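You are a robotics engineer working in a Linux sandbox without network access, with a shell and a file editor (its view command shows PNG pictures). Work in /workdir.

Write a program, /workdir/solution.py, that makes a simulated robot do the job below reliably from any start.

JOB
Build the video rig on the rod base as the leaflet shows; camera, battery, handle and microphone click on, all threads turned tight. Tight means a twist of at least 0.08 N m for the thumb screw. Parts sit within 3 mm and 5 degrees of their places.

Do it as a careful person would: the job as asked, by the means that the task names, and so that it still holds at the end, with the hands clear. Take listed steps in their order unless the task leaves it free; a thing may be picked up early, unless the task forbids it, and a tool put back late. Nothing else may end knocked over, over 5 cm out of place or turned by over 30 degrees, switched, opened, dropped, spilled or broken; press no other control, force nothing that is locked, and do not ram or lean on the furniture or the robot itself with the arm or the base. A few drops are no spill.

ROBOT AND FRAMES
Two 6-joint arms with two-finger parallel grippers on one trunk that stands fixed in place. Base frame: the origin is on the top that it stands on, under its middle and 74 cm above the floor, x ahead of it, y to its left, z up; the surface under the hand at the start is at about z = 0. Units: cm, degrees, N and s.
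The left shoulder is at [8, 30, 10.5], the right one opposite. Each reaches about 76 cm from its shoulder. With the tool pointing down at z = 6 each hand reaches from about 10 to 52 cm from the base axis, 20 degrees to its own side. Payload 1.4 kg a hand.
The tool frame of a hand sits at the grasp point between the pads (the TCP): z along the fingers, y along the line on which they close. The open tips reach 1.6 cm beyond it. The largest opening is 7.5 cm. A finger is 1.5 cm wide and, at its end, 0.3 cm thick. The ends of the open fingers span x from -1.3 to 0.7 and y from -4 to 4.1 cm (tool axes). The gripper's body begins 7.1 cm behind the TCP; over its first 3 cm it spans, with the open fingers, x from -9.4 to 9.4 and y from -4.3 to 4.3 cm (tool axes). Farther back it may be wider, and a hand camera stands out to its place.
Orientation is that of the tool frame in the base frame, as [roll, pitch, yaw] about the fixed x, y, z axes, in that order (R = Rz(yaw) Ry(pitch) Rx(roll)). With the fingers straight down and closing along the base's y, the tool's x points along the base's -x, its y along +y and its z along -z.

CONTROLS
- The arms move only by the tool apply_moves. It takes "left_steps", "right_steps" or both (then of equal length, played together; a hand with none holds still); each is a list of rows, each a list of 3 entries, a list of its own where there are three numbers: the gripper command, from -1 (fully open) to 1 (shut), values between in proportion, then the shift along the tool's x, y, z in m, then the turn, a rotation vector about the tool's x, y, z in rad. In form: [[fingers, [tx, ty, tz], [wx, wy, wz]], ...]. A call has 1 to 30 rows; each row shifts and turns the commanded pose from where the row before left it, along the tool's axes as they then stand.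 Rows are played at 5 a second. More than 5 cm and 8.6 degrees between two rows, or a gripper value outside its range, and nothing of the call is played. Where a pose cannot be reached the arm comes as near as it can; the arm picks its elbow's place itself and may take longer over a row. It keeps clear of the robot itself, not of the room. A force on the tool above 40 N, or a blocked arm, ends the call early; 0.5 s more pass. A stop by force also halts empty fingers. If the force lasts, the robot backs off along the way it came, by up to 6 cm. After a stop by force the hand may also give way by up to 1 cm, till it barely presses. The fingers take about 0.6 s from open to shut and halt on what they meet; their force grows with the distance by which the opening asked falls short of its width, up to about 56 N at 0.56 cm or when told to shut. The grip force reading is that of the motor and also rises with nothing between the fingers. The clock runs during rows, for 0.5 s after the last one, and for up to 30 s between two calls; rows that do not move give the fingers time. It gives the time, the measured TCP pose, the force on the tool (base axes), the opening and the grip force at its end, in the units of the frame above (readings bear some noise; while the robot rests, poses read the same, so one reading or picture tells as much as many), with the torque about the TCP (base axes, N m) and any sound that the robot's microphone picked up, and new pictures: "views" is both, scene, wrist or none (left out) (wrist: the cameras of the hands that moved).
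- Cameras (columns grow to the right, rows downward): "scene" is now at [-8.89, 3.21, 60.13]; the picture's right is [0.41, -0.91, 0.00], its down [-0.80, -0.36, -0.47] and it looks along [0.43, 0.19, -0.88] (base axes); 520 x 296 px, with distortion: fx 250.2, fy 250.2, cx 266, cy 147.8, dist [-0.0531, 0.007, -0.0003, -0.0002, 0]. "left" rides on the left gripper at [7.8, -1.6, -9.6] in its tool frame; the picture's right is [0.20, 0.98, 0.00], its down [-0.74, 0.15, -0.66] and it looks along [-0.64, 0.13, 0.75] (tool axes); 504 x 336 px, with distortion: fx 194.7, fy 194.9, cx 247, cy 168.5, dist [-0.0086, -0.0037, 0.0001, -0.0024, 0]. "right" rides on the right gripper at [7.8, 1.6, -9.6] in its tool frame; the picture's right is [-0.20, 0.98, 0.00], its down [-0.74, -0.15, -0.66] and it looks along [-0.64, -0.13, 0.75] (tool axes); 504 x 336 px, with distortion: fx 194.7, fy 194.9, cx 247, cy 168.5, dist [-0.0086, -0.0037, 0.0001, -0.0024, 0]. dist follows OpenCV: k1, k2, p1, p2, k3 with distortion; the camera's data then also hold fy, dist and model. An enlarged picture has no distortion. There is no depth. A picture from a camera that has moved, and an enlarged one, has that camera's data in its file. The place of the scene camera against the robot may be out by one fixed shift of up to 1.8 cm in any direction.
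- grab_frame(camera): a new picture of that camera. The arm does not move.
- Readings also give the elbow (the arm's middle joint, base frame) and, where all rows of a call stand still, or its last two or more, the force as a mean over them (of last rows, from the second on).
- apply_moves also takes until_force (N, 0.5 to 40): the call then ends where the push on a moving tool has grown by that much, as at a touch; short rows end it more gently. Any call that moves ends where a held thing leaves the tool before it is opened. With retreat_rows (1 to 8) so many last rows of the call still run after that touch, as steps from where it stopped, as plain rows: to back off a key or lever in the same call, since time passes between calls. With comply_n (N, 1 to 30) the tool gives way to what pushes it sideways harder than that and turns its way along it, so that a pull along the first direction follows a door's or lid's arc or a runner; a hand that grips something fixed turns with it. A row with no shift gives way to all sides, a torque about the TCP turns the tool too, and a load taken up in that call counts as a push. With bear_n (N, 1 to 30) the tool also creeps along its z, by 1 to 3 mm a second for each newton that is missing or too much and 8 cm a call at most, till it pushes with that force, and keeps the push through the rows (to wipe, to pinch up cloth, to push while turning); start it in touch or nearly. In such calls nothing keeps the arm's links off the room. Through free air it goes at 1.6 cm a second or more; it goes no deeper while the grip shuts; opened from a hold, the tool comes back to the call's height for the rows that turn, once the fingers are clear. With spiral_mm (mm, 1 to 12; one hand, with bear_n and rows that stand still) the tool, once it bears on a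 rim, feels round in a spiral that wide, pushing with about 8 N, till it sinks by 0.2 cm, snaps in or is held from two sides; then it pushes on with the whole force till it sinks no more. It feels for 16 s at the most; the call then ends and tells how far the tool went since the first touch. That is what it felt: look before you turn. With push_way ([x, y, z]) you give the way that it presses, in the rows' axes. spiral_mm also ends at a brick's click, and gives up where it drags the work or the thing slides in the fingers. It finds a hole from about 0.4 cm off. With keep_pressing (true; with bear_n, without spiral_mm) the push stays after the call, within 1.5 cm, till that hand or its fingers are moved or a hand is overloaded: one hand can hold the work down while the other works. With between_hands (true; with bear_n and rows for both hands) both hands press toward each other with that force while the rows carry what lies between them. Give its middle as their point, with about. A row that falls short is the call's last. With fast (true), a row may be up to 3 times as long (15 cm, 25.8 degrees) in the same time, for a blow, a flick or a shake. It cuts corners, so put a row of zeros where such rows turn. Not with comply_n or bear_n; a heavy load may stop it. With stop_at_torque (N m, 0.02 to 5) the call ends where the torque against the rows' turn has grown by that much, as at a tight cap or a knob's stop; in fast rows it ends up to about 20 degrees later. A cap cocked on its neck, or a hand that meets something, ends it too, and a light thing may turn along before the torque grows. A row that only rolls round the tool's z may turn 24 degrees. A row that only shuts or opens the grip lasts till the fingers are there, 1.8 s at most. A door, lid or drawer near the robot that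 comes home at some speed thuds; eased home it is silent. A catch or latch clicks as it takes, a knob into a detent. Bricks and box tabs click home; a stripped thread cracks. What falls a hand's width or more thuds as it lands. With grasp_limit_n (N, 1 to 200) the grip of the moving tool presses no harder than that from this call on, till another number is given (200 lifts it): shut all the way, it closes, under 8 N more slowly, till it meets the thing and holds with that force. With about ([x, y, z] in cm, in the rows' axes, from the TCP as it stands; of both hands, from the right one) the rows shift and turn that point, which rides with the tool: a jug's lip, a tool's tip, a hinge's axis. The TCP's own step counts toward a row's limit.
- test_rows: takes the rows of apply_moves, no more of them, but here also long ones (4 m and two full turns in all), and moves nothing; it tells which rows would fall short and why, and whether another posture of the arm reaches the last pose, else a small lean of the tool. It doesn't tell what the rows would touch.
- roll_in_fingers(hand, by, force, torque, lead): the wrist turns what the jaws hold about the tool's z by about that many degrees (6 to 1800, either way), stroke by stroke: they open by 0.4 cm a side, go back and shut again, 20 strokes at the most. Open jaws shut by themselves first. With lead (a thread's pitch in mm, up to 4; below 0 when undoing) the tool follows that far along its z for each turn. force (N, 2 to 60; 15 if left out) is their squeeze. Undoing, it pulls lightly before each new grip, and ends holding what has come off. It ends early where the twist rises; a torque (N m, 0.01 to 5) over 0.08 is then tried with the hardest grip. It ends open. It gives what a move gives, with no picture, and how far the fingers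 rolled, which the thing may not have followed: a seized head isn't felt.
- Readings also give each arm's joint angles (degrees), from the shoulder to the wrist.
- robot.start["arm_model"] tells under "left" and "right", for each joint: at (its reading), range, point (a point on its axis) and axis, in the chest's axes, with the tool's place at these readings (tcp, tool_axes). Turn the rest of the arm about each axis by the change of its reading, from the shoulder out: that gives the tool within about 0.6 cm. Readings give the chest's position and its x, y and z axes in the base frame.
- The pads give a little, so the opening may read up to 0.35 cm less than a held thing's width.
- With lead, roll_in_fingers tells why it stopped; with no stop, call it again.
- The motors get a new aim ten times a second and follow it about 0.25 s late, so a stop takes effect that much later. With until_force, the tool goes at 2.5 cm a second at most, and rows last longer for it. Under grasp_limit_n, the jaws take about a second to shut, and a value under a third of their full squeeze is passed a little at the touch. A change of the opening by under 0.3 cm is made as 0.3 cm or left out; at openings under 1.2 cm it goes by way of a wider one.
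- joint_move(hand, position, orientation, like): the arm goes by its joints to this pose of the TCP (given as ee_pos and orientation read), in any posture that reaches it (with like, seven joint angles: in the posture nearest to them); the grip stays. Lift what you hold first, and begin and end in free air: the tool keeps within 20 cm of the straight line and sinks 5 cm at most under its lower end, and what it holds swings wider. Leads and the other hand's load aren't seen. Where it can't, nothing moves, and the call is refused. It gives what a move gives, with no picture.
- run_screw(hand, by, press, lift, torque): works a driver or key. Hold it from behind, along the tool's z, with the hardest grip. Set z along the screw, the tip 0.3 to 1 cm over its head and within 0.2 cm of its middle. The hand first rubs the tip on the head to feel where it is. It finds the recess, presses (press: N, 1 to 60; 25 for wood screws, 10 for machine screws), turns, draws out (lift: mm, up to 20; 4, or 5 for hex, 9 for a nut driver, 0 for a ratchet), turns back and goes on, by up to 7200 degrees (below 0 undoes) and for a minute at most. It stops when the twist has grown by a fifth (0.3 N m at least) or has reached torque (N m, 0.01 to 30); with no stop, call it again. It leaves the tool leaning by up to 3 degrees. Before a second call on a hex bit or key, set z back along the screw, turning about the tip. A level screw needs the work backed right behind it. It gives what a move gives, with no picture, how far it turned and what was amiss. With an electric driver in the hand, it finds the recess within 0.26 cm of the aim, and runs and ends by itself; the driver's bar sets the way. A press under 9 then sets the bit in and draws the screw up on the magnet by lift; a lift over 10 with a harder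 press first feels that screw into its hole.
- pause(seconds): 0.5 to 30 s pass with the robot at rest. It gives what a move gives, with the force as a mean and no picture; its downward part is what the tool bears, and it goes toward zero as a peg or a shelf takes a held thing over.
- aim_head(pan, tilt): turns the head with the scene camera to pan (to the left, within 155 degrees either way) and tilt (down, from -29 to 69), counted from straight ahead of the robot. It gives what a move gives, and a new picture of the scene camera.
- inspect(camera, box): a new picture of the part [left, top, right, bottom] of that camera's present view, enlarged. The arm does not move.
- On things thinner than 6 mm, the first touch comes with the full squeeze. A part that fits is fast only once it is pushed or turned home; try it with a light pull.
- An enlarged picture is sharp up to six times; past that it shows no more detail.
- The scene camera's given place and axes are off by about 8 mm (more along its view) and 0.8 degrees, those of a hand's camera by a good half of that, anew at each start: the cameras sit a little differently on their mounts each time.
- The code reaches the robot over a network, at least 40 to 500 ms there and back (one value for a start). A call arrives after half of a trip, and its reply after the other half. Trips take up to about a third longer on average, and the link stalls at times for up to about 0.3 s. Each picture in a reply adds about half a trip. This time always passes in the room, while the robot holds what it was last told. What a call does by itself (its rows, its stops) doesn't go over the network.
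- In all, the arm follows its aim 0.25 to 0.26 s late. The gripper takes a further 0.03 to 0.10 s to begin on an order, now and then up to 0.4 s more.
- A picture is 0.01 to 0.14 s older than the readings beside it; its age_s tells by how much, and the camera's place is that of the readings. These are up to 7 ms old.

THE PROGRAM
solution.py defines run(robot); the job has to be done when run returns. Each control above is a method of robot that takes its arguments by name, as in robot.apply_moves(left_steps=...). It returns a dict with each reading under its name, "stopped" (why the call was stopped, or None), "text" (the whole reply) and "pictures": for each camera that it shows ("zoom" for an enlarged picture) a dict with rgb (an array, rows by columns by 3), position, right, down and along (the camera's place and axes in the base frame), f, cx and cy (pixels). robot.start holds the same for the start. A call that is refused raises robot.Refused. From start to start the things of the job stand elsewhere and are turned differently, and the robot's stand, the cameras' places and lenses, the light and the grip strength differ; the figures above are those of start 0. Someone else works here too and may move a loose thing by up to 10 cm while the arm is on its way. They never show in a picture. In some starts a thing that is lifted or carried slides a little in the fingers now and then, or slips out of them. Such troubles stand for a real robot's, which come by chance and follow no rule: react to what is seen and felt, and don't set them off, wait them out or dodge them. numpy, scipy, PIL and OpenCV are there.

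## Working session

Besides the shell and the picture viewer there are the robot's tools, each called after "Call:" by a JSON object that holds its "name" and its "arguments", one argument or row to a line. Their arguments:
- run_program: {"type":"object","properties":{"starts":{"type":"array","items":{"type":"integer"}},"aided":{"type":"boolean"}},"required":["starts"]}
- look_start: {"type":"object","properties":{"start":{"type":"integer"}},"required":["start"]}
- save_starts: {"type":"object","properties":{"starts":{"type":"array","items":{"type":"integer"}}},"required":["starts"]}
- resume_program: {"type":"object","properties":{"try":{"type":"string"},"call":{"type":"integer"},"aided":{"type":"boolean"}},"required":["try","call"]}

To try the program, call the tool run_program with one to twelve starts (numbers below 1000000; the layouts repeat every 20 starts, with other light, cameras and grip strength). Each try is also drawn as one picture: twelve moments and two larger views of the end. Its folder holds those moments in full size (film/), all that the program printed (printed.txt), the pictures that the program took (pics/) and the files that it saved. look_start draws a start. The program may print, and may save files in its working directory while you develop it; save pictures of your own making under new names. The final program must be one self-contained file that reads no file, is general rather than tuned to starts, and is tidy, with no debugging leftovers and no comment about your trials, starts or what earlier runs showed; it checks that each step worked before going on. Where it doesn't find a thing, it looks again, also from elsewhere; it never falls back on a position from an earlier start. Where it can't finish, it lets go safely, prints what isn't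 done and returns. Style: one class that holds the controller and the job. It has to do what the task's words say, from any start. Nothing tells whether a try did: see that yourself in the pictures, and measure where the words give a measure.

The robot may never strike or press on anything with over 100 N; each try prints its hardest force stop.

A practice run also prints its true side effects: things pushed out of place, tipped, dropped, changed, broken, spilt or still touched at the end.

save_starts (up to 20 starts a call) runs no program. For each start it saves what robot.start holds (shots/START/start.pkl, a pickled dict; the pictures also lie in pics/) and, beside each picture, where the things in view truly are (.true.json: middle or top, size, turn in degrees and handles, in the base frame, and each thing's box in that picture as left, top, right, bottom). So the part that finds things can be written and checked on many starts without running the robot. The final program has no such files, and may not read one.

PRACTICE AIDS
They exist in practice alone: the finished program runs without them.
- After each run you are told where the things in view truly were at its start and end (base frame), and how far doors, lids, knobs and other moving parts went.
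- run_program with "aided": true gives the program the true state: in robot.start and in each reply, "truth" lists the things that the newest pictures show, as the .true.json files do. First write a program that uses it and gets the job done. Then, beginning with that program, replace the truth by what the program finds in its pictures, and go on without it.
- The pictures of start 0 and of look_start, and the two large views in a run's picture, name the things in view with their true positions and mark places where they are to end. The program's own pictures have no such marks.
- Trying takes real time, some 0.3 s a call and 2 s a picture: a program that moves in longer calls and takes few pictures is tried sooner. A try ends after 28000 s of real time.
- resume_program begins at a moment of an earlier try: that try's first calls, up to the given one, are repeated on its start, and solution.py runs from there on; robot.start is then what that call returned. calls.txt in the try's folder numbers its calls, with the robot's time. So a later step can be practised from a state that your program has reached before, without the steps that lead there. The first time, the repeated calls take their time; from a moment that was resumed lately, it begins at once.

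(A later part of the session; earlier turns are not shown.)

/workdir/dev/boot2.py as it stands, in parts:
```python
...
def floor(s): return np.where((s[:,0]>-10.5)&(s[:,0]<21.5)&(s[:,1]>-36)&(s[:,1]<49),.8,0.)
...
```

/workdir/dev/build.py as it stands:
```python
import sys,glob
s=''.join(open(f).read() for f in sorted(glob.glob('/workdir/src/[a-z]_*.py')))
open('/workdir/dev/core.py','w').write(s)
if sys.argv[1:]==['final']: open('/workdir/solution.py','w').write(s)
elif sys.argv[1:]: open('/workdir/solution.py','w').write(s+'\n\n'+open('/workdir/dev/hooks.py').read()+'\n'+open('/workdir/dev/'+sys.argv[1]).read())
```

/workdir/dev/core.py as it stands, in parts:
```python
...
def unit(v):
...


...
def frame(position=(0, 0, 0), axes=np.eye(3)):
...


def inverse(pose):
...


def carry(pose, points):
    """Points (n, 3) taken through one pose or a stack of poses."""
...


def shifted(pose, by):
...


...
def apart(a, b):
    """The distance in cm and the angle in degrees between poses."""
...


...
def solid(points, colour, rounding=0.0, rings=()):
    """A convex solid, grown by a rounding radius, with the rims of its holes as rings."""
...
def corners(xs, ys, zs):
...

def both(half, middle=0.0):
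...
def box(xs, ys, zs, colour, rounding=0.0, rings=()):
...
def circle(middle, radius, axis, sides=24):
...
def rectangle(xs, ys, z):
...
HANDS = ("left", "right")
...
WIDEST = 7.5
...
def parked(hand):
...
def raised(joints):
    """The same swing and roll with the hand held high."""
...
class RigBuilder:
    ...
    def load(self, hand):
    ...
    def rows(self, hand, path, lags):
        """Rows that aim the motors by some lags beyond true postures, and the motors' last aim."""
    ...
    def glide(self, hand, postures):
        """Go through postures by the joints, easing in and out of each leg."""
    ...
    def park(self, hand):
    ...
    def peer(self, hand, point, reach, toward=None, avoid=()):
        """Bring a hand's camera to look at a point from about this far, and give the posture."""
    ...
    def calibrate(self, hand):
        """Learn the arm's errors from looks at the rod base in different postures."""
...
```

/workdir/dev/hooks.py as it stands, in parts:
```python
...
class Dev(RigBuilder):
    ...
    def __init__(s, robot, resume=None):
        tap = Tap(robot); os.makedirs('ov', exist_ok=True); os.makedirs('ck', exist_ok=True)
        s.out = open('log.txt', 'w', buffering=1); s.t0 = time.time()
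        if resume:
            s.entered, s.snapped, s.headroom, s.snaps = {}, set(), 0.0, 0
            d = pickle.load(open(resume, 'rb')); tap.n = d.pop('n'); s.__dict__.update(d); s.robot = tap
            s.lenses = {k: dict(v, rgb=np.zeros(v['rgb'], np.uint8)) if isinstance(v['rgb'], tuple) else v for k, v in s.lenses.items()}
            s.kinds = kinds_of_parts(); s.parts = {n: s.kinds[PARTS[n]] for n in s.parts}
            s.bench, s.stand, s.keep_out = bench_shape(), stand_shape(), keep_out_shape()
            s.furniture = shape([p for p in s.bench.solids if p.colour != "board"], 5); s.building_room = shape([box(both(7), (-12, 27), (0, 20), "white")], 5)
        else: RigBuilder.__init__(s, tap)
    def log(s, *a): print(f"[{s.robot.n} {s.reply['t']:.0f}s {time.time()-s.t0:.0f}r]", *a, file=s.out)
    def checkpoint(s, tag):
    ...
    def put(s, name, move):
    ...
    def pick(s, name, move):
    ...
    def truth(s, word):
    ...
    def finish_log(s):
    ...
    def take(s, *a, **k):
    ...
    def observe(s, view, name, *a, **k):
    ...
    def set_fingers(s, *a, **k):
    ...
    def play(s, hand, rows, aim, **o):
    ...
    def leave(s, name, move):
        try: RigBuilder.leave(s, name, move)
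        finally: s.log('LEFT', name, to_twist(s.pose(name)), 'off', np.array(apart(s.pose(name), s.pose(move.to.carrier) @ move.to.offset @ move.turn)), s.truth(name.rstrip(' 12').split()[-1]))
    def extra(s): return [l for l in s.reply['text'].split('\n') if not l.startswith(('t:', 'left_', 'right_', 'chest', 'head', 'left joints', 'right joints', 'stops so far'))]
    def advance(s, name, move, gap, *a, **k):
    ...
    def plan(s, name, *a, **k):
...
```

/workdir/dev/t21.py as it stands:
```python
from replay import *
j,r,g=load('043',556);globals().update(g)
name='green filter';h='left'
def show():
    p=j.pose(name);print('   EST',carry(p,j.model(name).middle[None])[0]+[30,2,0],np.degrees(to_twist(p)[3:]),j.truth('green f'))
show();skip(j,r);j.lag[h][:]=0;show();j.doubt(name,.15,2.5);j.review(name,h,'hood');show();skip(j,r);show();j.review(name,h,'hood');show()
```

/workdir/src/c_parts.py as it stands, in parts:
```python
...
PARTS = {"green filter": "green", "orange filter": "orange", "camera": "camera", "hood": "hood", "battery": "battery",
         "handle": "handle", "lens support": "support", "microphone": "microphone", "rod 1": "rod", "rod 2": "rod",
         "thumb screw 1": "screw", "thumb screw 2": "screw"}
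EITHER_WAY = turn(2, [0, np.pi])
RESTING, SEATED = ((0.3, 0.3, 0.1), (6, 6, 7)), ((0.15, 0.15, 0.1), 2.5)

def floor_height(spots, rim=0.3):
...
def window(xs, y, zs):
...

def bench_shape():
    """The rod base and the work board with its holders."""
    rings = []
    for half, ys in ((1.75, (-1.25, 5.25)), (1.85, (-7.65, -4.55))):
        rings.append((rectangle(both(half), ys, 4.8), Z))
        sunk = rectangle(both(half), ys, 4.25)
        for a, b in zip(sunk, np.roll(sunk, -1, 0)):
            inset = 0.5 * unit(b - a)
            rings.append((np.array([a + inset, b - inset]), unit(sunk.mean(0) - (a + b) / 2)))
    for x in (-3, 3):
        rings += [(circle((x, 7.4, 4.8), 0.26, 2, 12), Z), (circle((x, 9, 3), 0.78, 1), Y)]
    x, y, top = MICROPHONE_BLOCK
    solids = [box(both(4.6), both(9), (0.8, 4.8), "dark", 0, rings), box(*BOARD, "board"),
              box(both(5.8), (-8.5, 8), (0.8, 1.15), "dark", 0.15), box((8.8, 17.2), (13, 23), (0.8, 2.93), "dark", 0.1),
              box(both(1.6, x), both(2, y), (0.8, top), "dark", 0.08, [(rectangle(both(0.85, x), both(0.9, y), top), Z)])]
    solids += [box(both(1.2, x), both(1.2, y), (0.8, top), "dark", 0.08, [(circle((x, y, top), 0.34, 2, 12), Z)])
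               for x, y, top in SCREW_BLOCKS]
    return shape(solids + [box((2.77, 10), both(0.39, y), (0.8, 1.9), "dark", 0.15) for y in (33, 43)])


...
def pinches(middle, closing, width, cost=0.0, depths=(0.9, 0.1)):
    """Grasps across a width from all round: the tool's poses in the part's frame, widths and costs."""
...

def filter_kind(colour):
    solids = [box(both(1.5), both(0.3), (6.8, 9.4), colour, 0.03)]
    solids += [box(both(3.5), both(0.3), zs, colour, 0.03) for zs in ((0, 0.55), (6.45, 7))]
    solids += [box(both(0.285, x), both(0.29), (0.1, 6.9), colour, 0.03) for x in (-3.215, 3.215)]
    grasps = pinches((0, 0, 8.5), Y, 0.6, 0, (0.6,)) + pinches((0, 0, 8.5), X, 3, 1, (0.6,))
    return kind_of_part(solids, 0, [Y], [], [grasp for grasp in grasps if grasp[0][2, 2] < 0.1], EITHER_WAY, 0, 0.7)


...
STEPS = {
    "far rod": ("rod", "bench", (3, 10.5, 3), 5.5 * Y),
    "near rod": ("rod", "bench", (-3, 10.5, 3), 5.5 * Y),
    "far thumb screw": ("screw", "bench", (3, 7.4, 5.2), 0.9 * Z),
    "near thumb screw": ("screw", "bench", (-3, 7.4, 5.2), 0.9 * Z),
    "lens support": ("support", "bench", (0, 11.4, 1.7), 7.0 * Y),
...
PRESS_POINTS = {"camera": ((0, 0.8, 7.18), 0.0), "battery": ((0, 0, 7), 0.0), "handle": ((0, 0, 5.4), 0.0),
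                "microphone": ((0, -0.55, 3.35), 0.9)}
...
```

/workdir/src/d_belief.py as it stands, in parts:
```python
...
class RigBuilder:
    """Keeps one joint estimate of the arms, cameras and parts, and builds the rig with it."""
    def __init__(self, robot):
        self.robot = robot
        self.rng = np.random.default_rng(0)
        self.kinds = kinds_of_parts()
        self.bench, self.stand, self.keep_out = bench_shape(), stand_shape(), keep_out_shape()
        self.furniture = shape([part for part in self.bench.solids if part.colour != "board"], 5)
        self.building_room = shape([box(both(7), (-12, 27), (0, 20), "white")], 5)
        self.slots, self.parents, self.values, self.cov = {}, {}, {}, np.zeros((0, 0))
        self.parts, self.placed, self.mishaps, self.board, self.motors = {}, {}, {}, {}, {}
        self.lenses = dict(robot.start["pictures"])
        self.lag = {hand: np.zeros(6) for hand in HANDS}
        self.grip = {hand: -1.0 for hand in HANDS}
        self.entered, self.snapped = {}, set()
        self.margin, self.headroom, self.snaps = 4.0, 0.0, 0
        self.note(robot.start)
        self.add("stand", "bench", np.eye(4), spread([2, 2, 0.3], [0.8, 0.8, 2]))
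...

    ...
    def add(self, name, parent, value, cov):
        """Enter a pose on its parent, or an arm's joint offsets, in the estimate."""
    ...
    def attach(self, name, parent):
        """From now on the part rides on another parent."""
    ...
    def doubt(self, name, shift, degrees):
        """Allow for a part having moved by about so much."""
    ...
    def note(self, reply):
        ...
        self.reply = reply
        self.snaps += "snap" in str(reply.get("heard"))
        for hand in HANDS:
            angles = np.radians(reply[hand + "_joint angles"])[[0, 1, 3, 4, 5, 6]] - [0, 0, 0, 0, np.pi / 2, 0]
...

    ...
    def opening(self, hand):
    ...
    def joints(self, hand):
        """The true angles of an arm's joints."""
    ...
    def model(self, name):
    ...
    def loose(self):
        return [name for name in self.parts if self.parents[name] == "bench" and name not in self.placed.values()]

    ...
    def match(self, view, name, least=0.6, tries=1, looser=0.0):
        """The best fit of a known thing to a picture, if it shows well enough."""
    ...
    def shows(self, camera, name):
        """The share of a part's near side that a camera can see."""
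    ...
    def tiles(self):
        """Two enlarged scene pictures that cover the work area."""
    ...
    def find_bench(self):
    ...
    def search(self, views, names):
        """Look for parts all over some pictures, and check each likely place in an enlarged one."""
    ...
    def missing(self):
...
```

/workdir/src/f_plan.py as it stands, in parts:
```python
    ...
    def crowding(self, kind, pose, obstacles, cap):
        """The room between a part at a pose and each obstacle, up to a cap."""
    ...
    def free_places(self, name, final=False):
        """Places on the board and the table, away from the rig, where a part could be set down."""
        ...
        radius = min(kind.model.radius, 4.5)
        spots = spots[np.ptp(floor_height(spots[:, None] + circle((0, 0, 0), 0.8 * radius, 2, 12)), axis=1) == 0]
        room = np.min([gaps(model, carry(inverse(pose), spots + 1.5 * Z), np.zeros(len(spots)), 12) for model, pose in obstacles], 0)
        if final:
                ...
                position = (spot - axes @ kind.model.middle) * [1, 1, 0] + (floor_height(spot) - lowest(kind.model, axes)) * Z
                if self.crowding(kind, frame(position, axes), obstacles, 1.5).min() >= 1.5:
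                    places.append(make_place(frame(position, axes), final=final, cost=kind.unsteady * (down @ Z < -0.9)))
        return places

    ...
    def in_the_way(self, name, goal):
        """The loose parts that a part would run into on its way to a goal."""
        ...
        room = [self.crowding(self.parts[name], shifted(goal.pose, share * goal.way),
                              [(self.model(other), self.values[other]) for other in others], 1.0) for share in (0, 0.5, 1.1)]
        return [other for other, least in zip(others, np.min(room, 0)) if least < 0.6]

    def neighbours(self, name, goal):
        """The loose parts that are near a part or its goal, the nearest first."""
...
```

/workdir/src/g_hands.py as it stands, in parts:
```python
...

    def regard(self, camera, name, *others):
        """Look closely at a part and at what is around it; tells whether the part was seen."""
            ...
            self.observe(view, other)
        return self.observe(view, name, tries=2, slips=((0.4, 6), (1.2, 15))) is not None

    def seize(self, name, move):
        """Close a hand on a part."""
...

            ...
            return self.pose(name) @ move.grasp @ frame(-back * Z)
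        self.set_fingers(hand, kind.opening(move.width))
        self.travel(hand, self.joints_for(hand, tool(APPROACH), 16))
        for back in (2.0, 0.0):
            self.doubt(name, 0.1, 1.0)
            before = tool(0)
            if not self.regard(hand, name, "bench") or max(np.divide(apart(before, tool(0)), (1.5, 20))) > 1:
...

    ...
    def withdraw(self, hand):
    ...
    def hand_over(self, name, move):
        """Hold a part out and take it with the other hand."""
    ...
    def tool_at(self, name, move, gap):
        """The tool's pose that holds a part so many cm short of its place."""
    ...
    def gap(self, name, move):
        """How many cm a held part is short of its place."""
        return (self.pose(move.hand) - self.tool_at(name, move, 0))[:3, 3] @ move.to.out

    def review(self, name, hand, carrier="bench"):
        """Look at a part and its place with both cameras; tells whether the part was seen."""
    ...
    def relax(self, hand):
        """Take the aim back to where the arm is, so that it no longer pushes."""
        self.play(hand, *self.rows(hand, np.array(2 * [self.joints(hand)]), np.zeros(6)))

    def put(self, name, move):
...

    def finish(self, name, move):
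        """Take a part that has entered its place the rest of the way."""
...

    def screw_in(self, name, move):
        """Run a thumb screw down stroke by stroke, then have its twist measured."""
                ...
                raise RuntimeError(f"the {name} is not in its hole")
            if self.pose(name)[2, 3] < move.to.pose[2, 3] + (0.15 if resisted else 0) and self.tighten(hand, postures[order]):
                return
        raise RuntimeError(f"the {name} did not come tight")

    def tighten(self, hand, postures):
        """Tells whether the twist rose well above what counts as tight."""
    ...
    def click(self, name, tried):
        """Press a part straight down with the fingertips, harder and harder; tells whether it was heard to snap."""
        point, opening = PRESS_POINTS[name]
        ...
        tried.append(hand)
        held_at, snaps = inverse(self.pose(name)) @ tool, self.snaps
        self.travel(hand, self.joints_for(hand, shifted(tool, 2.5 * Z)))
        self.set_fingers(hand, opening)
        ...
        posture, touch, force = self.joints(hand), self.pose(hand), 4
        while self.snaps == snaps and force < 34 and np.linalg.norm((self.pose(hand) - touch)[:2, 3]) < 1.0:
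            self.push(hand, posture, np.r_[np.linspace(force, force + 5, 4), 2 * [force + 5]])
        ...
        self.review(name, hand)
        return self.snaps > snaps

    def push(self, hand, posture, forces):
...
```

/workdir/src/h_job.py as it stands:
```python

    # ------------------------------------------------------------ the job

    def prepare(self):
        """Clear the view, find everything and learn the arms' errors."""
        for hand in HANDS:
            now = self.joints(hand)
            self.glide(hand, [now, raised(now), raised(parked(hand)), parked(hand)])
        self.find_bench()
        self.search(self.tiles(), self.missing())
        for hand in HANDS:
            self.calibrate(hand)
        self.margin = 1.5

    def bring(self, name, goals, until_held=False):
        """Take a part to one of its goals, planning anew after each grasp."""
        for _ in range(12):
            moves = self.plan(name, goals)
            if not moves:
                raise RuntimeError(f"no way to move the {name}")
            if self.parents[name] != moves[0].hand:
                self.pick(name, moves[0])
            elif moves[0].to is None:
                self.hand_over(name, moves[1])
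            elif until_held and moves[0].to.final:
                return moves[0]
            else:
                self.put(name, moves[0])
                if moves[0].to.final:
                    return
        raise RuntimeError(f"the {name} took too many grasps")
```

View /tmp/ov.png

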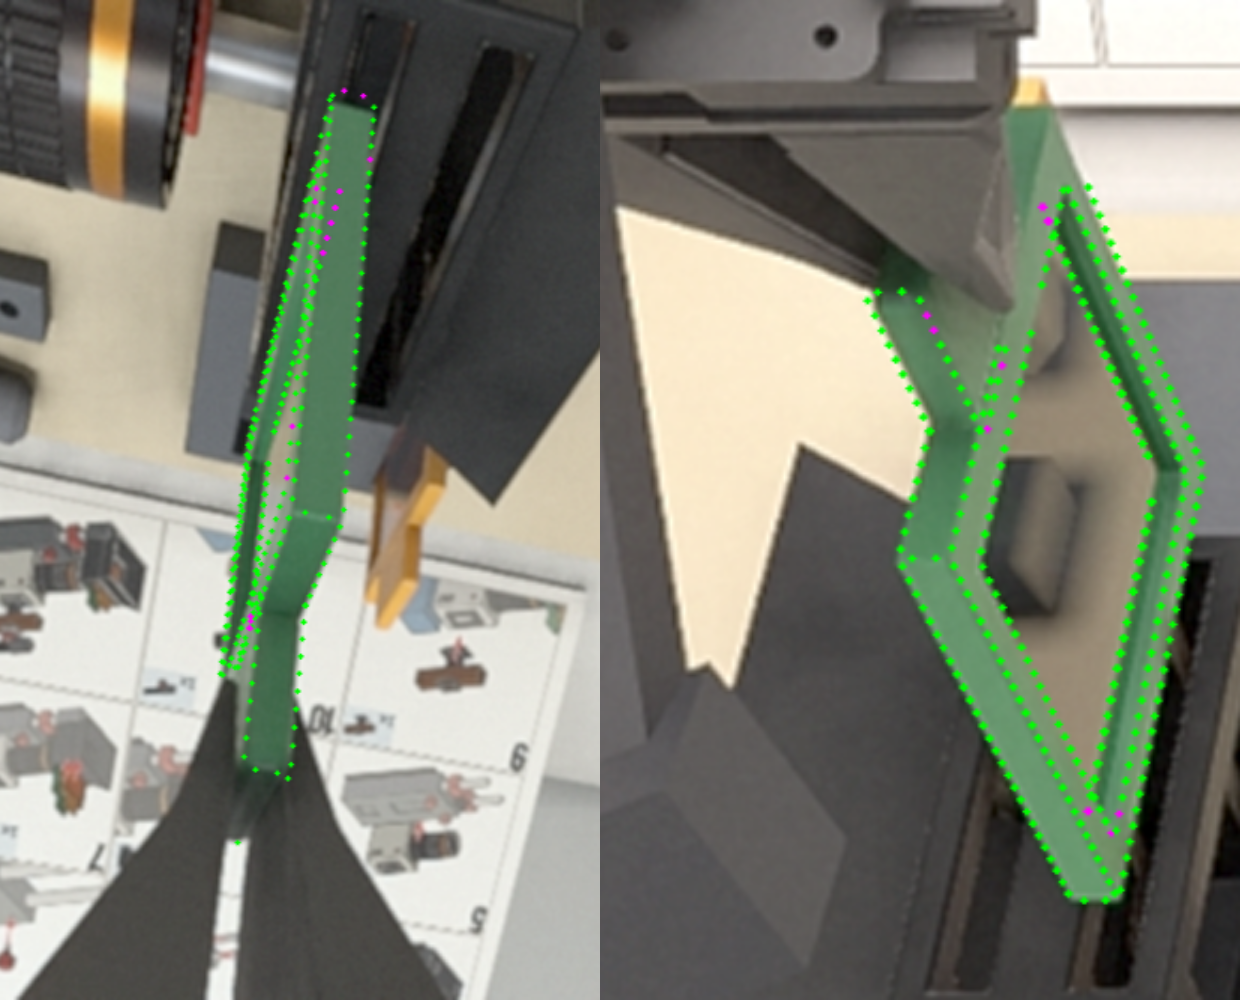

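```bash
cd /workdir; python3 - <<'E'
def sub(p,a,b):
    s=open(p).read();assert s.count(a)==1,(p,a,s.count(a));open(p,'w').write(s.replace(a,b))
p='src/c_parts.py'
s=open(p).read();a=s.index('def filter_kind');b=s.index('    grasps = pinches((0, 0, 8.5)')
s=s[:a]+'''def filter_kind(colour):
    sill = np.vstack([corners(both(3.5), both(0.3), (0.22, 0.65)), corners(both(3.3), both(0.1), 0)])
    solids = [box(both(1.6), both(0.3), (6.8, 9.4), colour, 0.03), box(both(3.5), both(0.3), (6.35, 7.02), colour, 0.03),
              solid(sill, colour), box(both(2.91), both(0.02), (0.67, 6.33), colour)]
    solids += [box(both(0.285, x), both(0.29), (0.3, 6.9), colour, 0.03) for x in (-3.215, 3.215)]
'''+s[b:]
s=s.replace("pinches((0, 0, 8.5), X, 3, 1, (0.6,))","pinches((0, 0, 8.5), X, 3.2, 1, (0.6,))")
s=s.replace("((0.15, 0.15, 0.1), 2.5)","((0.12, 0.12, 0.1), 1.0)")
open(p,'w').write(s)
p='src/f_plan.py'
sub(p,'''        spots = spots[np.ptp(floor_height(spots[:, None] + circle((0, 0, 0), 0.8 * radius, 2, 12)), axis=1) == 0]
''','''        spots = spots[floor_height(spots, 0.6 * radius + 1) == floor_height(spots, -0.6 * radius - 1)]
''')
sub(p,'''                if self.crowding(kind, frame(position, axes), obstacles, 1.5).min() >= 1.5:
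''','''                points = carry(frame(position, axes), kind.hull)
                low = points[points[:, 2] < floor_height(spot) + 1.1]
                level = all((floor_height(low, rim) == floor_height(spot)).all() for rim in (0.7, -0.7))
                if level and self.crowding(kind, frame(position, axes), obstacles, 1.5).min() >= 1.5:
''')
p='src/g_hands.py'
sub(p,"            self.doubt(name, 0.1, 1.0)\n","            self.doubt(name, 0.1, 0.5)\n")
sub(p,'''        """How many cm a held part is short of its place."""
        return (self.pose(move.hand) - self.tool_at(name, move, 0))[:3, 3] @ move.to.out
''','''        """How many cm a part is short of its place."""
        place = move.to
        error = self.pose(name) - self.pose(place.carrier) @ place.offset @ move.turn
        return error[:3] @ np.r_[self.model(name).middle, 1] @ place.out
''')
sub(p,'''        self.play(hand, *self.rows(hand, np.array(2 * [self.joints(hand)]), np.zeros(6)))
''','''        lags = np.linspace(self.lag[hand], np.zeros(6), int(np.abs(self.lag[hand]).sum() / 0.05) + 3)[1:31]
        self.play(hand, *self.rows(hand, np.array(len(lags) * [self.joints(hand)]), lags))
''')
s=open(p).read();a=s.index('    def finish(self');b=s.index('    def screw_in')
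s=s[:a]+'''    def finish(self, name, move, allowance=0.0):
        """Take a part that has entered its place the rest of the way."""
        hand, kind = move.hand, PARTS[name]
        if kind == "screw" and move.to.step:
            return self.screw_in(name, move)
        if move.to.depth > 2:
            self.deepen(name, move)
        if kind in ("support", "hood") and move.to.step:
            aim = allowance
            for _ in range(5):
                self.advance(name, move, aim, 0.4)
                self.doubt(name, 0.03, 0.3)
                self.regard(hand, name, "bench")
                if abs(self.gap(name, move) - allowance) < 0.07:
                    break
                aim = np.clip(aim - self.gap(name, move) + allowance, allowance - 1, allowance + 1)
        else:
            self.advance(name, move, -0.8 if kind == "rod" and move.to.step else -0.3, 0.5)

    def deepen(self, name, move):
        """Feed a part in bit by bit; where it sticks, ease off and see how it lies."""
        if PARTS[name] in ("green", "orange"):
            self.set_fingers(move.hand, 0, grasp_limit_n=6)
        for _ in range(12):
            aim = max(self.gap(name, move) - 1.3, 0)
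            if self.advance(name, move, aim, 0.4) > aim + 0.6:
                self.relax(move.hand)
                self.doubt(name, 0.1, 2.0)
                self.review(name, move.hand, move.to.carrier)
                self.advance(name, move, min(self.gap(name, move) + 0.5, move.to.depth - 0.6), 0.3)
            elif aim < 0.4:
                return
        raise RuntimeError(f"the {name} sticks")

'''+s[b:]
open(p,'w').write(s)
open('src/h_job.py','w').write('''
    # ------------------------------------------------------------ the job

    def prepare(self):
        """Clear the view, find everything and learn the arms' errors."""
        for hand in HANDS:
            now = self.joints(hand)
            self.glide(hand, [now, raised(now), raised(parked(hand)), parked(hand)])
        self.find_bench()
        self.search(self.tiles(), self.missing())
        self.headroom = 7.0 * bool(self.missing())
        for hand in HANDS:
            self.calibrate(hand)
        self.margin, self.headroom = 1.5, 0.0
        self.look_around()

    def look_around(self):
        """Look from above with the hands' cameras for the parts that are still missing."""
        for x, y in ((14, 2), (14, 26), (14, -22), (-3, -22), (-3, 28), (8, 44), (8, -36), (-12, 2), (2, 12), (2, -10)):
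            hand = HANDS[int(y + self.values["stand"][1, 3] * -1 < 0)]
            if not self.missing() or any(map(self.held, HANDS)):
                break
            self.park(HANDS[hand == "left"])
            self.headroom = 10.0
            try:
                seen = self.peer(hand, np.array([x, y, 1.0]), 30) is not None
            finally:
                self.headroom = 0.0
            if seen:
                view = self.take(hand)
                self.observe(view, "bench")
                self.search([view], self.missing())

    def survey(self):
        """Check that the loose parts still lie where they were, and find those that do not."""
        for hand in HANDS:
            if self.held(hand) is None:
                self.park(hand)
        views, before = self.tiles(), self.missing()
        for view in views:
            self.observe(view, "bench")
        for name in self.loose():
            if self.shows("scene", name) > 0.5 and not any(self.match(view, name, 0.8) for view in views):
                self.doubt(name, 0.1, 1.0)
                if not self.regard("scene", name, least=0.75):
                    self.forget(name)
        self.search(views, self.missing())
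        if set(self.missing()) - set(before):
            self.look_around()

    def bring(self, name, goals):
        """Take a part to one of its goals, planning anew after each grasp."""
        for _ in range(12):
            moves = self.plan(name, goals)
            if not moves:
                raise RuntimeError(f"no way to move the {name}")
            self.doing = name, moves[0]
            if self.parents[name] != moves[0].hand:
                self.pick(name, moves[0])
            elif moves[0].to is None:
                self.doing = name, moves[1]
                self.hand_over(name, moves[1])
            else:
                self.put(name, moves[0])
                if moves[0].to.final:
                    return
        raise RuntimeError(f"the {name} took too many grasps")

    def set_aside(self, name):
        self.bring(name, self.free_places(name, final=True))

    def fetch(self, step):
        """Bring the handiest part for a step to its place, after clearing what is in its way."""
        def spares():
            return [name for name in self.parts if PARTS[name] == STEPS[step][0] and name not in self.placed.values()]
        for name in filter(None, map(self.held, HANDS)):
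            if name not in spares() or self.in_the_way(name, self.goal(step)):
                self.set_aside(name)
        if not spares():
            self.look_around()
        for _ in range(6):
            names = [name for name in spares() if self.parents[name] in HANDS] or spares()
            if not names:
                raise RuntimeError(f"the {step} was not found")
            goal = self.goal(step)
            plans = {name: self.plan(name, [goal]) for name in names}
            name = min(names, key=lambda name: plans[name][0].total if plans[name] else np.inf)
            blockers = self.in_the_way(name, goal)
            if plans[name] and not blockers:
                return self.bring(name, [goal])
            near = self.neighbours(name, goal)
            blockers = blockers or [other for other in near if self.plan(name, [goal], [other])][:1] or near
            if self.parents[name] in HANDS:
                self.set_aside(name)
            movable = (other for other in blockers + near if self.plan(other, self.free_places(other, final=True)))
            other = next(movable, None)
            if other is None:
                break
            self.set_aside(other)
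        raise RuntimeError(f"no way to bring the {step} to its place")

    def error(self, name):
        """How far a part is from its place, as a share of what is allowed."""
        kind, move = self.parts[name], self.entered[name]
        pose, goal = self.pose(name), self.pose(move.to.carrier) @ move.to.offset @ move.turn
        distance = np.linalg.norm((pose - goal)[:3] @ np.r_[kind.model.middle, 1])
        if kind.axis is None:
            return max(distance / 0.3, apart(pose, goal)[1] / 5)
        return max(distance / 0.3, np.degrees(np.linalg.norm((pose - goal)[:3, kind.axis])) / 5)

    def adjust(self, name):
        """Take hold of a part that is in its opening again, till it sits where it should."""
        move, allowance = self.entered[name], 0.0
        for _ in range(4):
            if self.parents[name] not in HANDS:
                if self.error(name) < 0.7 and (PARTS[name] != "screw" or name in self.fastened):
                    return
                self.doing = name, move
                self.seize(name, move)
            self.finish(name, move, allowance)
            self.leave(name, move)
            allowance = np.clip(allowance - 0.7 * self.gap(name, move), -0.5, 0.5)
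        if self.error(name) > 1:
            raise RuntimeError(f"the {name} does not sit in its place")

    def fit(self, step):
        """Do one step of the leaflet, or what is left of it."""
        def begun():
            return next((name for name, move in self.entered.items() if move.to.step == step), None)
        if begun() is None:
            self.survey()
            self.fetch(step)
        name, tried = begun(), []
        if name in PRESS_POINTS:
            if self.parents[name] in HANDS:
                self.finish(name, self.entered[name])
                self.leave(name, self.entered[name])
            while name not in self.fastened:
                if len(tried) == 3 or self.error(name) > 2:
                    del self.entered[name]
                    raise RuntimeError(f"the {name} did not click on")
                self.click(name, tried)
        else:
            self.adjust(name)
        self.placed[step] = name

    def recover(self):
        """After a mishap, stop pushing, see what the hands still hold, and get clear."""
        name, move = self.doing
        for hand in HANDS:
            if np.abs(self.lag[hand]).max() > 0.02:
                self.relax(hand)
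        if name in self.parts:
            nearby = np.array([max(np.divide(apart(move.grasp, grasp), (1, 12))) < 1 for grasp in self.parts[name].grasps] + [False])
            self.mishaps[name] = self.mishaps.get(name, 0) + 0.7 * nearby[:-1]
        for hand in HANDS:
            held = self.held(hand)
            if held and (self.opening(hand) < 0.2 or self.grip[hand] < 1):
                self.attach(held, "bench")
                self.doubt(held, 0.5, 8)
                if not self.review(held, hand):
                    self.forget(held)
            elif held:
                self.set_fingers(hand, 0, grasp_limit_n=200)
                self.doubt(held, 0.3, 5)
                self.review(held, hand)
            if self.held(hand) is None and np.abs(self.joints(hand) - parked(hand)).max() > 0.2:
                self.set_fingers(hand, min(self.opening(hand) + 1.0, WIDEST))
                self.back_off(hand)
        for name, move in list(self.entered.items()):
            if name not in self.placed.values() and self.gap(name, move) > move.to.depth:
                del self.entered[name]

    def back_off(self, hand):
        try:
            self.withdraw(hand)
        except RuntimeError:
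            self.relax(hand)

    def persist(self, action, *arguments):
        """Try something a few times, recovering in between; tells whether it worked."""
        for attempt in range(7):
            try:
                if attempt:
                    self.recover()
                action(*arguments)
                return True
            except (RuntimeError, self.robot.Refused) as trouble:
                print(f"Trouble: {trouble}.")
        return False

    def look_over(self):
        """See the parts that are only slid on once more, and put right what has shifted."""
        for hand in HANDS:
            self.park(hand)
        for name in ("hood", "green filter", "orange filter"):
            self.doubt(name, 0.15, 1.0)
            self.regard("scene", name, "bench")
            self.adjust(name)

    def stand_down(self):
        """Set down what the hands hold and take them clear."""
        for name in filter(None, map(self.held, HANDS)):
            if name in self.entered:
                self.leave(name, self.entered[name])
            else:
                self.set_aside(name)
        for hand in HANDS:
            self.park(hand)

    def build(self):
        if self.persist(self.prepare) and all(self.persist(self.fit, step) for step in STEPS):
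            if not self.persist(self.look_over):
                print("Not done: the hood or a filter does not sit in its place.")
        self.persist(self.stand_down)
        left = [step for step in STEPS if step not in self.placed]
        print("Not done: " + ", ".join(left) + "." if left else "The rig is built.")


def run(robot):
    RigBuilder(robot).build()
''')
p='src/d_belief.py'
sub(p,"self.entered, self.snapped = {}, set()","self.entered, self.fastened, self.doing = {}, set(), (None, None)")
sub(p,"        self.snaps += \"snap\" in str(reply.get(\"heard\"))\n","""        if "snap" in str(reply.get("heard")):
            self.fastened.add(self.doing[0])
""")
sub(p,"self.margin, self.headroom, self.snaps = 4.0, 0.0, 0","self.margin, self.headroom = 4.0, 0.0")
sub(p,'''return [name for name in self.parts if self.parents[name] == "bench" and name not in self.placed.values()]''','''return [name for name in self.parts if self.parents[name] not in HANDS and name not in self.entered]''')
p='src/g_hands.py'
sub(p,"    def regard(self, camera, name, *others):","    def regard(self, camera, name, *others, least=0.6):")
sub(p,"self.observe(view, name, tries=2, slips=((0.4, 6), (1.2, 15)))","self.observe(view, name, least, 2, ((0.4, 6), (1.2, 15)))")
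sub(p,"        held_at, snaps = inverse(self.pose(name)) @ tool, self.snaps\n","        held_at = inverse(self.pose(name)) @ tool\n")
sub(p,"while self.snaps == snaps and force","while name not in self.fastened and force")
sub(p,"        return self.snaps > snaps\n","")
sub(p,"harder and harder; tells whether it was heard to snap.","harder and harder, till it is heard to snap.")
sub(p,"self.tighten(hand, postures[order]):\n                return\n","self.tighten(hand, postures[order]):\n                return self.fastened.add(name)\n")
sub(p,"            self.set_fingers(hand, kind.opening(move.width))\n        self.withdraw(hand)","            self.set_fingers(hand, kind.opening(move.width), grasp_limit_n=200)\n        self.withdraw(hand)")
p='src/f_plan.py'
s=open(p).read();s=s.replace("(self.model(other), self.values[other])","(self.model(other), self.pose(other))");open(p,'w').write(s)
p='src/h_job.py'
sub(p,'''hand = HANDS[int(y + self.values["stand"][1, 3] * -1 < 0)]''','''hand = "left" if y > self.values["stand"][1, 3] else "right"''')
sub(p,'''            nearby = np.array([max(np.divide(apart(move.grasp, grasp), (1, 12))) < 1 for grasp in self.parts[name].grasps] + [False])
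            self.mishaps[name] = self.mishaps.get(name, 0) + 0.7 * nearby[:-1]
''','''            distance, angle = apart(self.parts[name].spins[:, None] @ move.grasp, self.parts[name].grasps)
            self.mishaps[name] = self.mishaps.get(name, 0) + 0.7 * np.any((distance < 1) & (angle < 12), 0)
''')
p='dev/hooks.py'
sub(p,"s.entered, s.snapped, s.headroom, s.snaps = {}, set(), 0.0, 0","s.entered, s.fastened, s.headroom, s.doing = {}, set(), 0.0, (None, None)")
s=open(p).read()
s=s.replace("    def extra(s):",'''    def fit(s, step):
        s.checkpoint('STEP ' + step); RigBuilder.fit(s, step); name = s.placed[step]
        s.log('DONE', step, name, f'error {s.error(name):.2f}', s.truth(name.rstrip(' 12').split()[-1 if 'filter' not in name else 0]))
    def persist(s, action, *arguments):
        def wrapped(*a):
            try: action(*a)
            except (RuntimeError, s.robot.Refused) as e:
                import traceback; s.log('TROUBLE', e, [f.name for f in traceback.extract_tb(e.__traceback__)][1:]); s.checkpoint('trouble'); s.troubles = getattr(s, 'troubles', 0) + 1
                if s.troubles > s.patience: raise SystemError('patience')
                raise
        return RigBuilder.persist(s, wrapped, *arguments)
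    patience = 99
    def recover(s):
        try: RigBuilder.recover(s)
        except (RuntimeError, s.robot.Refused) as e: s.log('TROUBLE IN RECOVER', e); raise
    def forget(s, name): s.log('FORGET', name); RigBuilder.forget(s, name)
    def extra(s):''')
s=s.replace("s.truth(name.rstrip(' 12').split()[-1]))","s.truth(name.rstrip(' 12').split()[-1 if 'filter' not in name else 0]))")
open(p,'w').write(s)
E
cat > dev/x3.py <<'E'
def run(robot):
    j=Dev(robot,'/workdir/runs/042_start4/ck/487.pkl');j.patience=1
    j.placed['camera']='camera'
    for step,name in j.placed.items(): j.entered[name]=SimpleNamespace(to=j.goal(step),turn=np.eye(4))
    try:
        for step in list(STEPS)[6:]:
            if not j.persist(j.fit,step): break
        j.persist(j.look_over);j.persist(j.stand_down)
    finally: j.finish_log()
E
python3 dev/build.py x3.py; cd dev; python3 t21.py | grep -v "bench share"; python3 -c "
import pickle,sys;sys.path.insert(0,'.');print(pickle.load(open('/workdir/runs/042_start4/ck/487.pkl','rb'))['placed'])"
```

```text
   EST [42.87 17.46  9.12] [0.14 3.36 0.41] []
   EST [29.9  17.09 17.76] [-1.    0.32 -0.06] [([30.0, 17.1, 17.8], -90.0, 3)]
[559 1546s 4r]   see left:hood share 0.95 n 324 surprise 1.1 moved 0.03cm 0.1deg off 0.1px colour 0.94
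[559 1546s 4r]   see left:green filter share 0.91 n 322 surprise 0.6 moved 0.13cm 1.4deg off 0.0px colour 0.94
[560 1546s 5r]   see scene:hood share 0.99 n 330 surprise 1.3 moved 0.01cm 0.1deg off 0.1px colour 0.90
[560 1546s 5r]   see scene:green filter share 0.80 n 361 surprise 1.9 moved 0.06cm 0.3deg off 0.2px colour 0.94
   EST [30.06 17.08 17.78] [-1.39 -0.84  0.31] [([30.0, 17.1, 17.8], -90.0, 3)]
   EST [30.23 17.31 16.84] [-0.94 -0.16 -0.15] [([30.2, 17.3, 16.9], -90.0, 2)]
[563 1550s 5r]   see left:hood share 0.96 n 337 surprise 0.3 moved 0.02cm 0.0deg off 0.2px colour 0.94
[563 1550s 6r]   see left:green filter share 0.93 n 322 surprise 0.5 moved 0.01cm 0.1deg off 0.2px colour 0.94
[564 1550s 6r]   see scene:hood share 0.99 n 333 surprise 1.1 moved 0.01cm 0.0deg off 0.3px colour 0.88
[564 1550s 6r]   see scene:green filter share 0.82 n 362 surprise 0.8 moved 0.01cm 0.1deg off 0.2px colour 0.94
   EST [30.23 17.29 16.84] [-1.03 -0.09 -0.22] [([30.2, 17.3, 16.9], -90.0, 2)]
{'far rod': 'rod 2', 'near rod': 'rod 1', 'far thumb screw': 'thumb screw 1', 'near thumb screw': 'thumb screw 2', 'lens support': 'lens support'}
```

```bash
cd /workdir; python3 - <<'E'
def sub(p,a,b):
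    s=open(p).read();assert s.count(a)==1,(p,a,s.count(a));open(p,'w').write(s.replace(a,b))
p='src/c_parts.py'
s=open(p).read();a=s.index('def filter_kind');b=s.index('    grasps = pinches((0, 0, 8.5)')
s=s[:a]+'''def filter_kind(colour):
    rings = [(window(both(2.93), 0.3 * y, (0.68, 6.32)), y * Y) for y in (-1, 1)] + walls(window(both(2.93), 0, (0.68, 6.32)))
    plate = np.vstack([corners(both(3.5), both(0.3), (0.2, 7.03)), corners(both(3.3), both(0.1), 0)])
    solids = [box(both(1.6), both(0.3), (6.8, 9.4), colour, 0.03), solid(plate, colour, 0, rings)]
'''+s[b:]
s=s.replace('''        rings.append((rectangle(both(half), ys, 4.8), Z))
        sunk = rectangle(both(half), ys, 4.25)
        for a, b in zip(sunk, np.roll(sunk, -1, 0)):
            inset = 0.5 * unit(b - a)
            rings.append((np.array([a + inset, b - inset]), unit(sunk.mean(0) - (a + b) / 2)))
''','''        rings += [(rectangle(both(half), ys, 4.8), Z)] + walls(rectangle(both(half), ys, 4.25))
''').replace('''def bench_shape():''','''def walls(floor):
    """The edges round the floor of a recess, each of which shows where its wall does."""
    return [(np.array([a + 0.5 * unit(b - a), b - 0.5 * unit(b - a)]), unit(floor.mean(0) - (a + b) / 2))
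            for a, b in zip(floor, np.roll(floor, -1, 0))]


def bench_shape():''')
open(p,'w').write(s)
E
python3 dev/build.py x3.py; cd dev; python3 t21.py | grep -v -E "bench share|hood share"
```

```text
   EST [42.87 17.46  9.12] [0.14 3.36 0.41] []
   EST [29.9  17.09 17.76] [-1.    0.32 -0.06] [([30.0, 17.1, 17.8], -90.0, 3)]
[559 1546s 4r]   see left:green filter share 0.93 n 318 surprise 0.0 moved 0.02cm 0.6deg off 0.0px colour 0.92
[560 1546s 5r]   see scene:green filter share 0.93 n 325 surprise 4.4 moved 0.14cm 0.9deg off 0.1px colour 0.92
   EST [30.04 17.08 17.78] [-1.49 -0.91  0.43] [([30.0, 17.1, 17.8], -90.0, 3)]
   EST [30.21 17.31 16.84] [-1.04 -0.24 -0.04] [([30.2, 17.3, 16.9], -90.0, 2)]
[563 1550s 6r]   see left:green filter share 0.91 n 315 surprise 0.3 moved 0.01cm 0.1deg off 0.1px colour 0.92
[564 1550s 6r]   see scene:green filter share 0.93 n 325 surprise 0.5 moved 0.01cm 0.1deg off 0.1px colour 0.90
   EST [30.22 17.3  16.83] [-1.02 -0.33 -0.02] [([30.2, 17.3, 16.9], -90.0, 2)]
```

Call:
{"name": "resume_program", "arguments": {
  "try": "042_start4",
  "call": 487,
  "aided": true
}}

```text
start 4: the program crashed; ended at 2154 s after 396 calls; force stops 0; side effects: rig mic is still touched; picture: runs/044_start4/film.png
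truly, at the start (base frame, cm): rig rod middle [30.8, 23.0, 1.5], turned -28.0 degrees; rig rod middle [45.2, 46.9, 1.5], turned -52.0 degrees; lens support middle [32.6, 50.3, 2.8], turned -83.0 degrees; matte box hood middle [29.8, 38.0, 6.1], turned 159.0 degrees; orange filter slide middle [43.0, 22.8, 5.8], turned -90.0 degrees; green filter slide middle [43.0, 17.2, 5.8], turned -90.0 degrees; thumb screw middle [41.5, -3.2, 1.8], turned -156.0 degrees; thumb screw middle [45.6, 27.6, 1.8], turned -127.0 degrees; box camera middle [22.2, -22.0, 3.6], turned 15.0 degrees; block battery middle [46.1, -29.0, 2.8], turned 169.0 degrees; top handle middle [46.7, -13.8, 2.1], turned 172.0 degrees; rig microphone middle [48.2, 4.2, 2.0], turned -97.0 degrees; white lead middle [42.0, -38.0, 0.3]; green lead middle [42.0, -41.5, 0.3]; yellow lead middle [42.0, -45.0, 0.3]; white plug middle [25.0, -38.0, 0.6], turned -90.0 degrees
truly, at the end (base frame, cm): rig rod middle [27.0, 12.5, 2.9], turned -90.0 degrees; lens support middle [30.0, 13.4, 3.6], turned -90.0 degrees; matte box hood middle [30.1, 18.9, 6.8], turned -90.0 degrees; orange filter slide middle [30.1, 18.5, 9.3], turned -90.0 degrees; green filter slide middle [30.1, 16.7, 9.3], turned -89.0 degrees; thumb screw middle [27.0, 9.4, 5.2], turned -131.0 degrees; box camera middle [30.0, 6.7, 8.1], turned -90.0 degrees; block battery middle [30.0, -4.1, 8.0], turned -90.0 degrees; top handle middle [30.0, 2.8, 14.4], turned 91.0 degrees; rig microphone middle [20.4, -3.6, 21.4], turned -135.0 degrees; rod base middle [30.0, 2.0, 2.8], turned -90.0 degrees; video rig work board middle [35.5, 8.5, 1.5], turned -90.0 degrees; white plug middle [25.0, -38.0, 0.6], turned -90.0 degrees; green plug middle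 [24.7, -41.4, 0.6], turned -90.0 degrees
Trouble: no clear way for the left arm.
Traceback (most recent call last):
  File "solution.py", line 2207, in wrapped
    try: action(*a)
         ~~~~~~^^^^
  File "solution.py", line 2203, in fit
    s.checkpoint('STEP ' + step); RigBuilder.fit(s, step); name = s.placed[step]
                                  ~~~~~~~~~~~~~~^^^^^^^^^
  File "solution.py", line 2013, in fit
    self.fetch(step)
    ~~~~~~~~~~^^^^^^
  File "solution.py", line 1971, in fetch
    return self.bring(name, [goal])
           ~~~~~~~~~~^^^^^^^^^^^^^^
  File "solution.py", line 1943, in bring
    self.hand_over(name, moves[1])
    ~~~~~~~~~~~~~~^^^^^^^^^^^^^^^^
  File "solution.py", line 1678, in hand_over
    self.pick(name, move)
    ~~~~~~~~~^^^^^^^^^^^^
  File "solution.py", line 2152, in pick
    s.move, s.name = move, name; s.log('PICK', name, move.hand, 'w', move.width, 'grasp', move.grasp[:3, 3], move.grasp[:3, 2]); return RigBuilder.pick(s, name, move)
                                                                                                                                        ~~~~~~~~~~~~~~~^^^^^^^^^^^^^^^
  File "solution.py", line 1661, in pick
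    self.seize(name, move)
    ~~~~~~~~~~^^^^^^^^^^^^
  File "solution.py", line 1653, in seize
    raise RuntimeError(f"the fingers did not close on the {name}")
RuntimeError: the fingers did not close on the microphone

During handling of the above exception, another exception occurred:

Traceback (most recent call last):
  File "solution.py", line 2241, in run
    if not j.persist(j.fit,step): break
           ~~~~~~~~~^^^^^^^^^^^^
  File "solution.py", line 2212, in persist
    return RigBuilder.persist(s, wrapped, *arguments)
           ~~~~~~~~~~~~~~~~~~^^^^^^^^^^^^^^^^^^^^^^^^
  File "solution.py", line 2067, in persist
    action(*arguments)
    ~~~~~~^^^^^^^^^^^^
  File "solution.py", line 2210, in wrapped
    if s.troubles > s.patience: raise SystemError('patience')
                                ^^^^^^^^^^^^^^^^^^^^^^^^^^^^^
SystemError: patience
```

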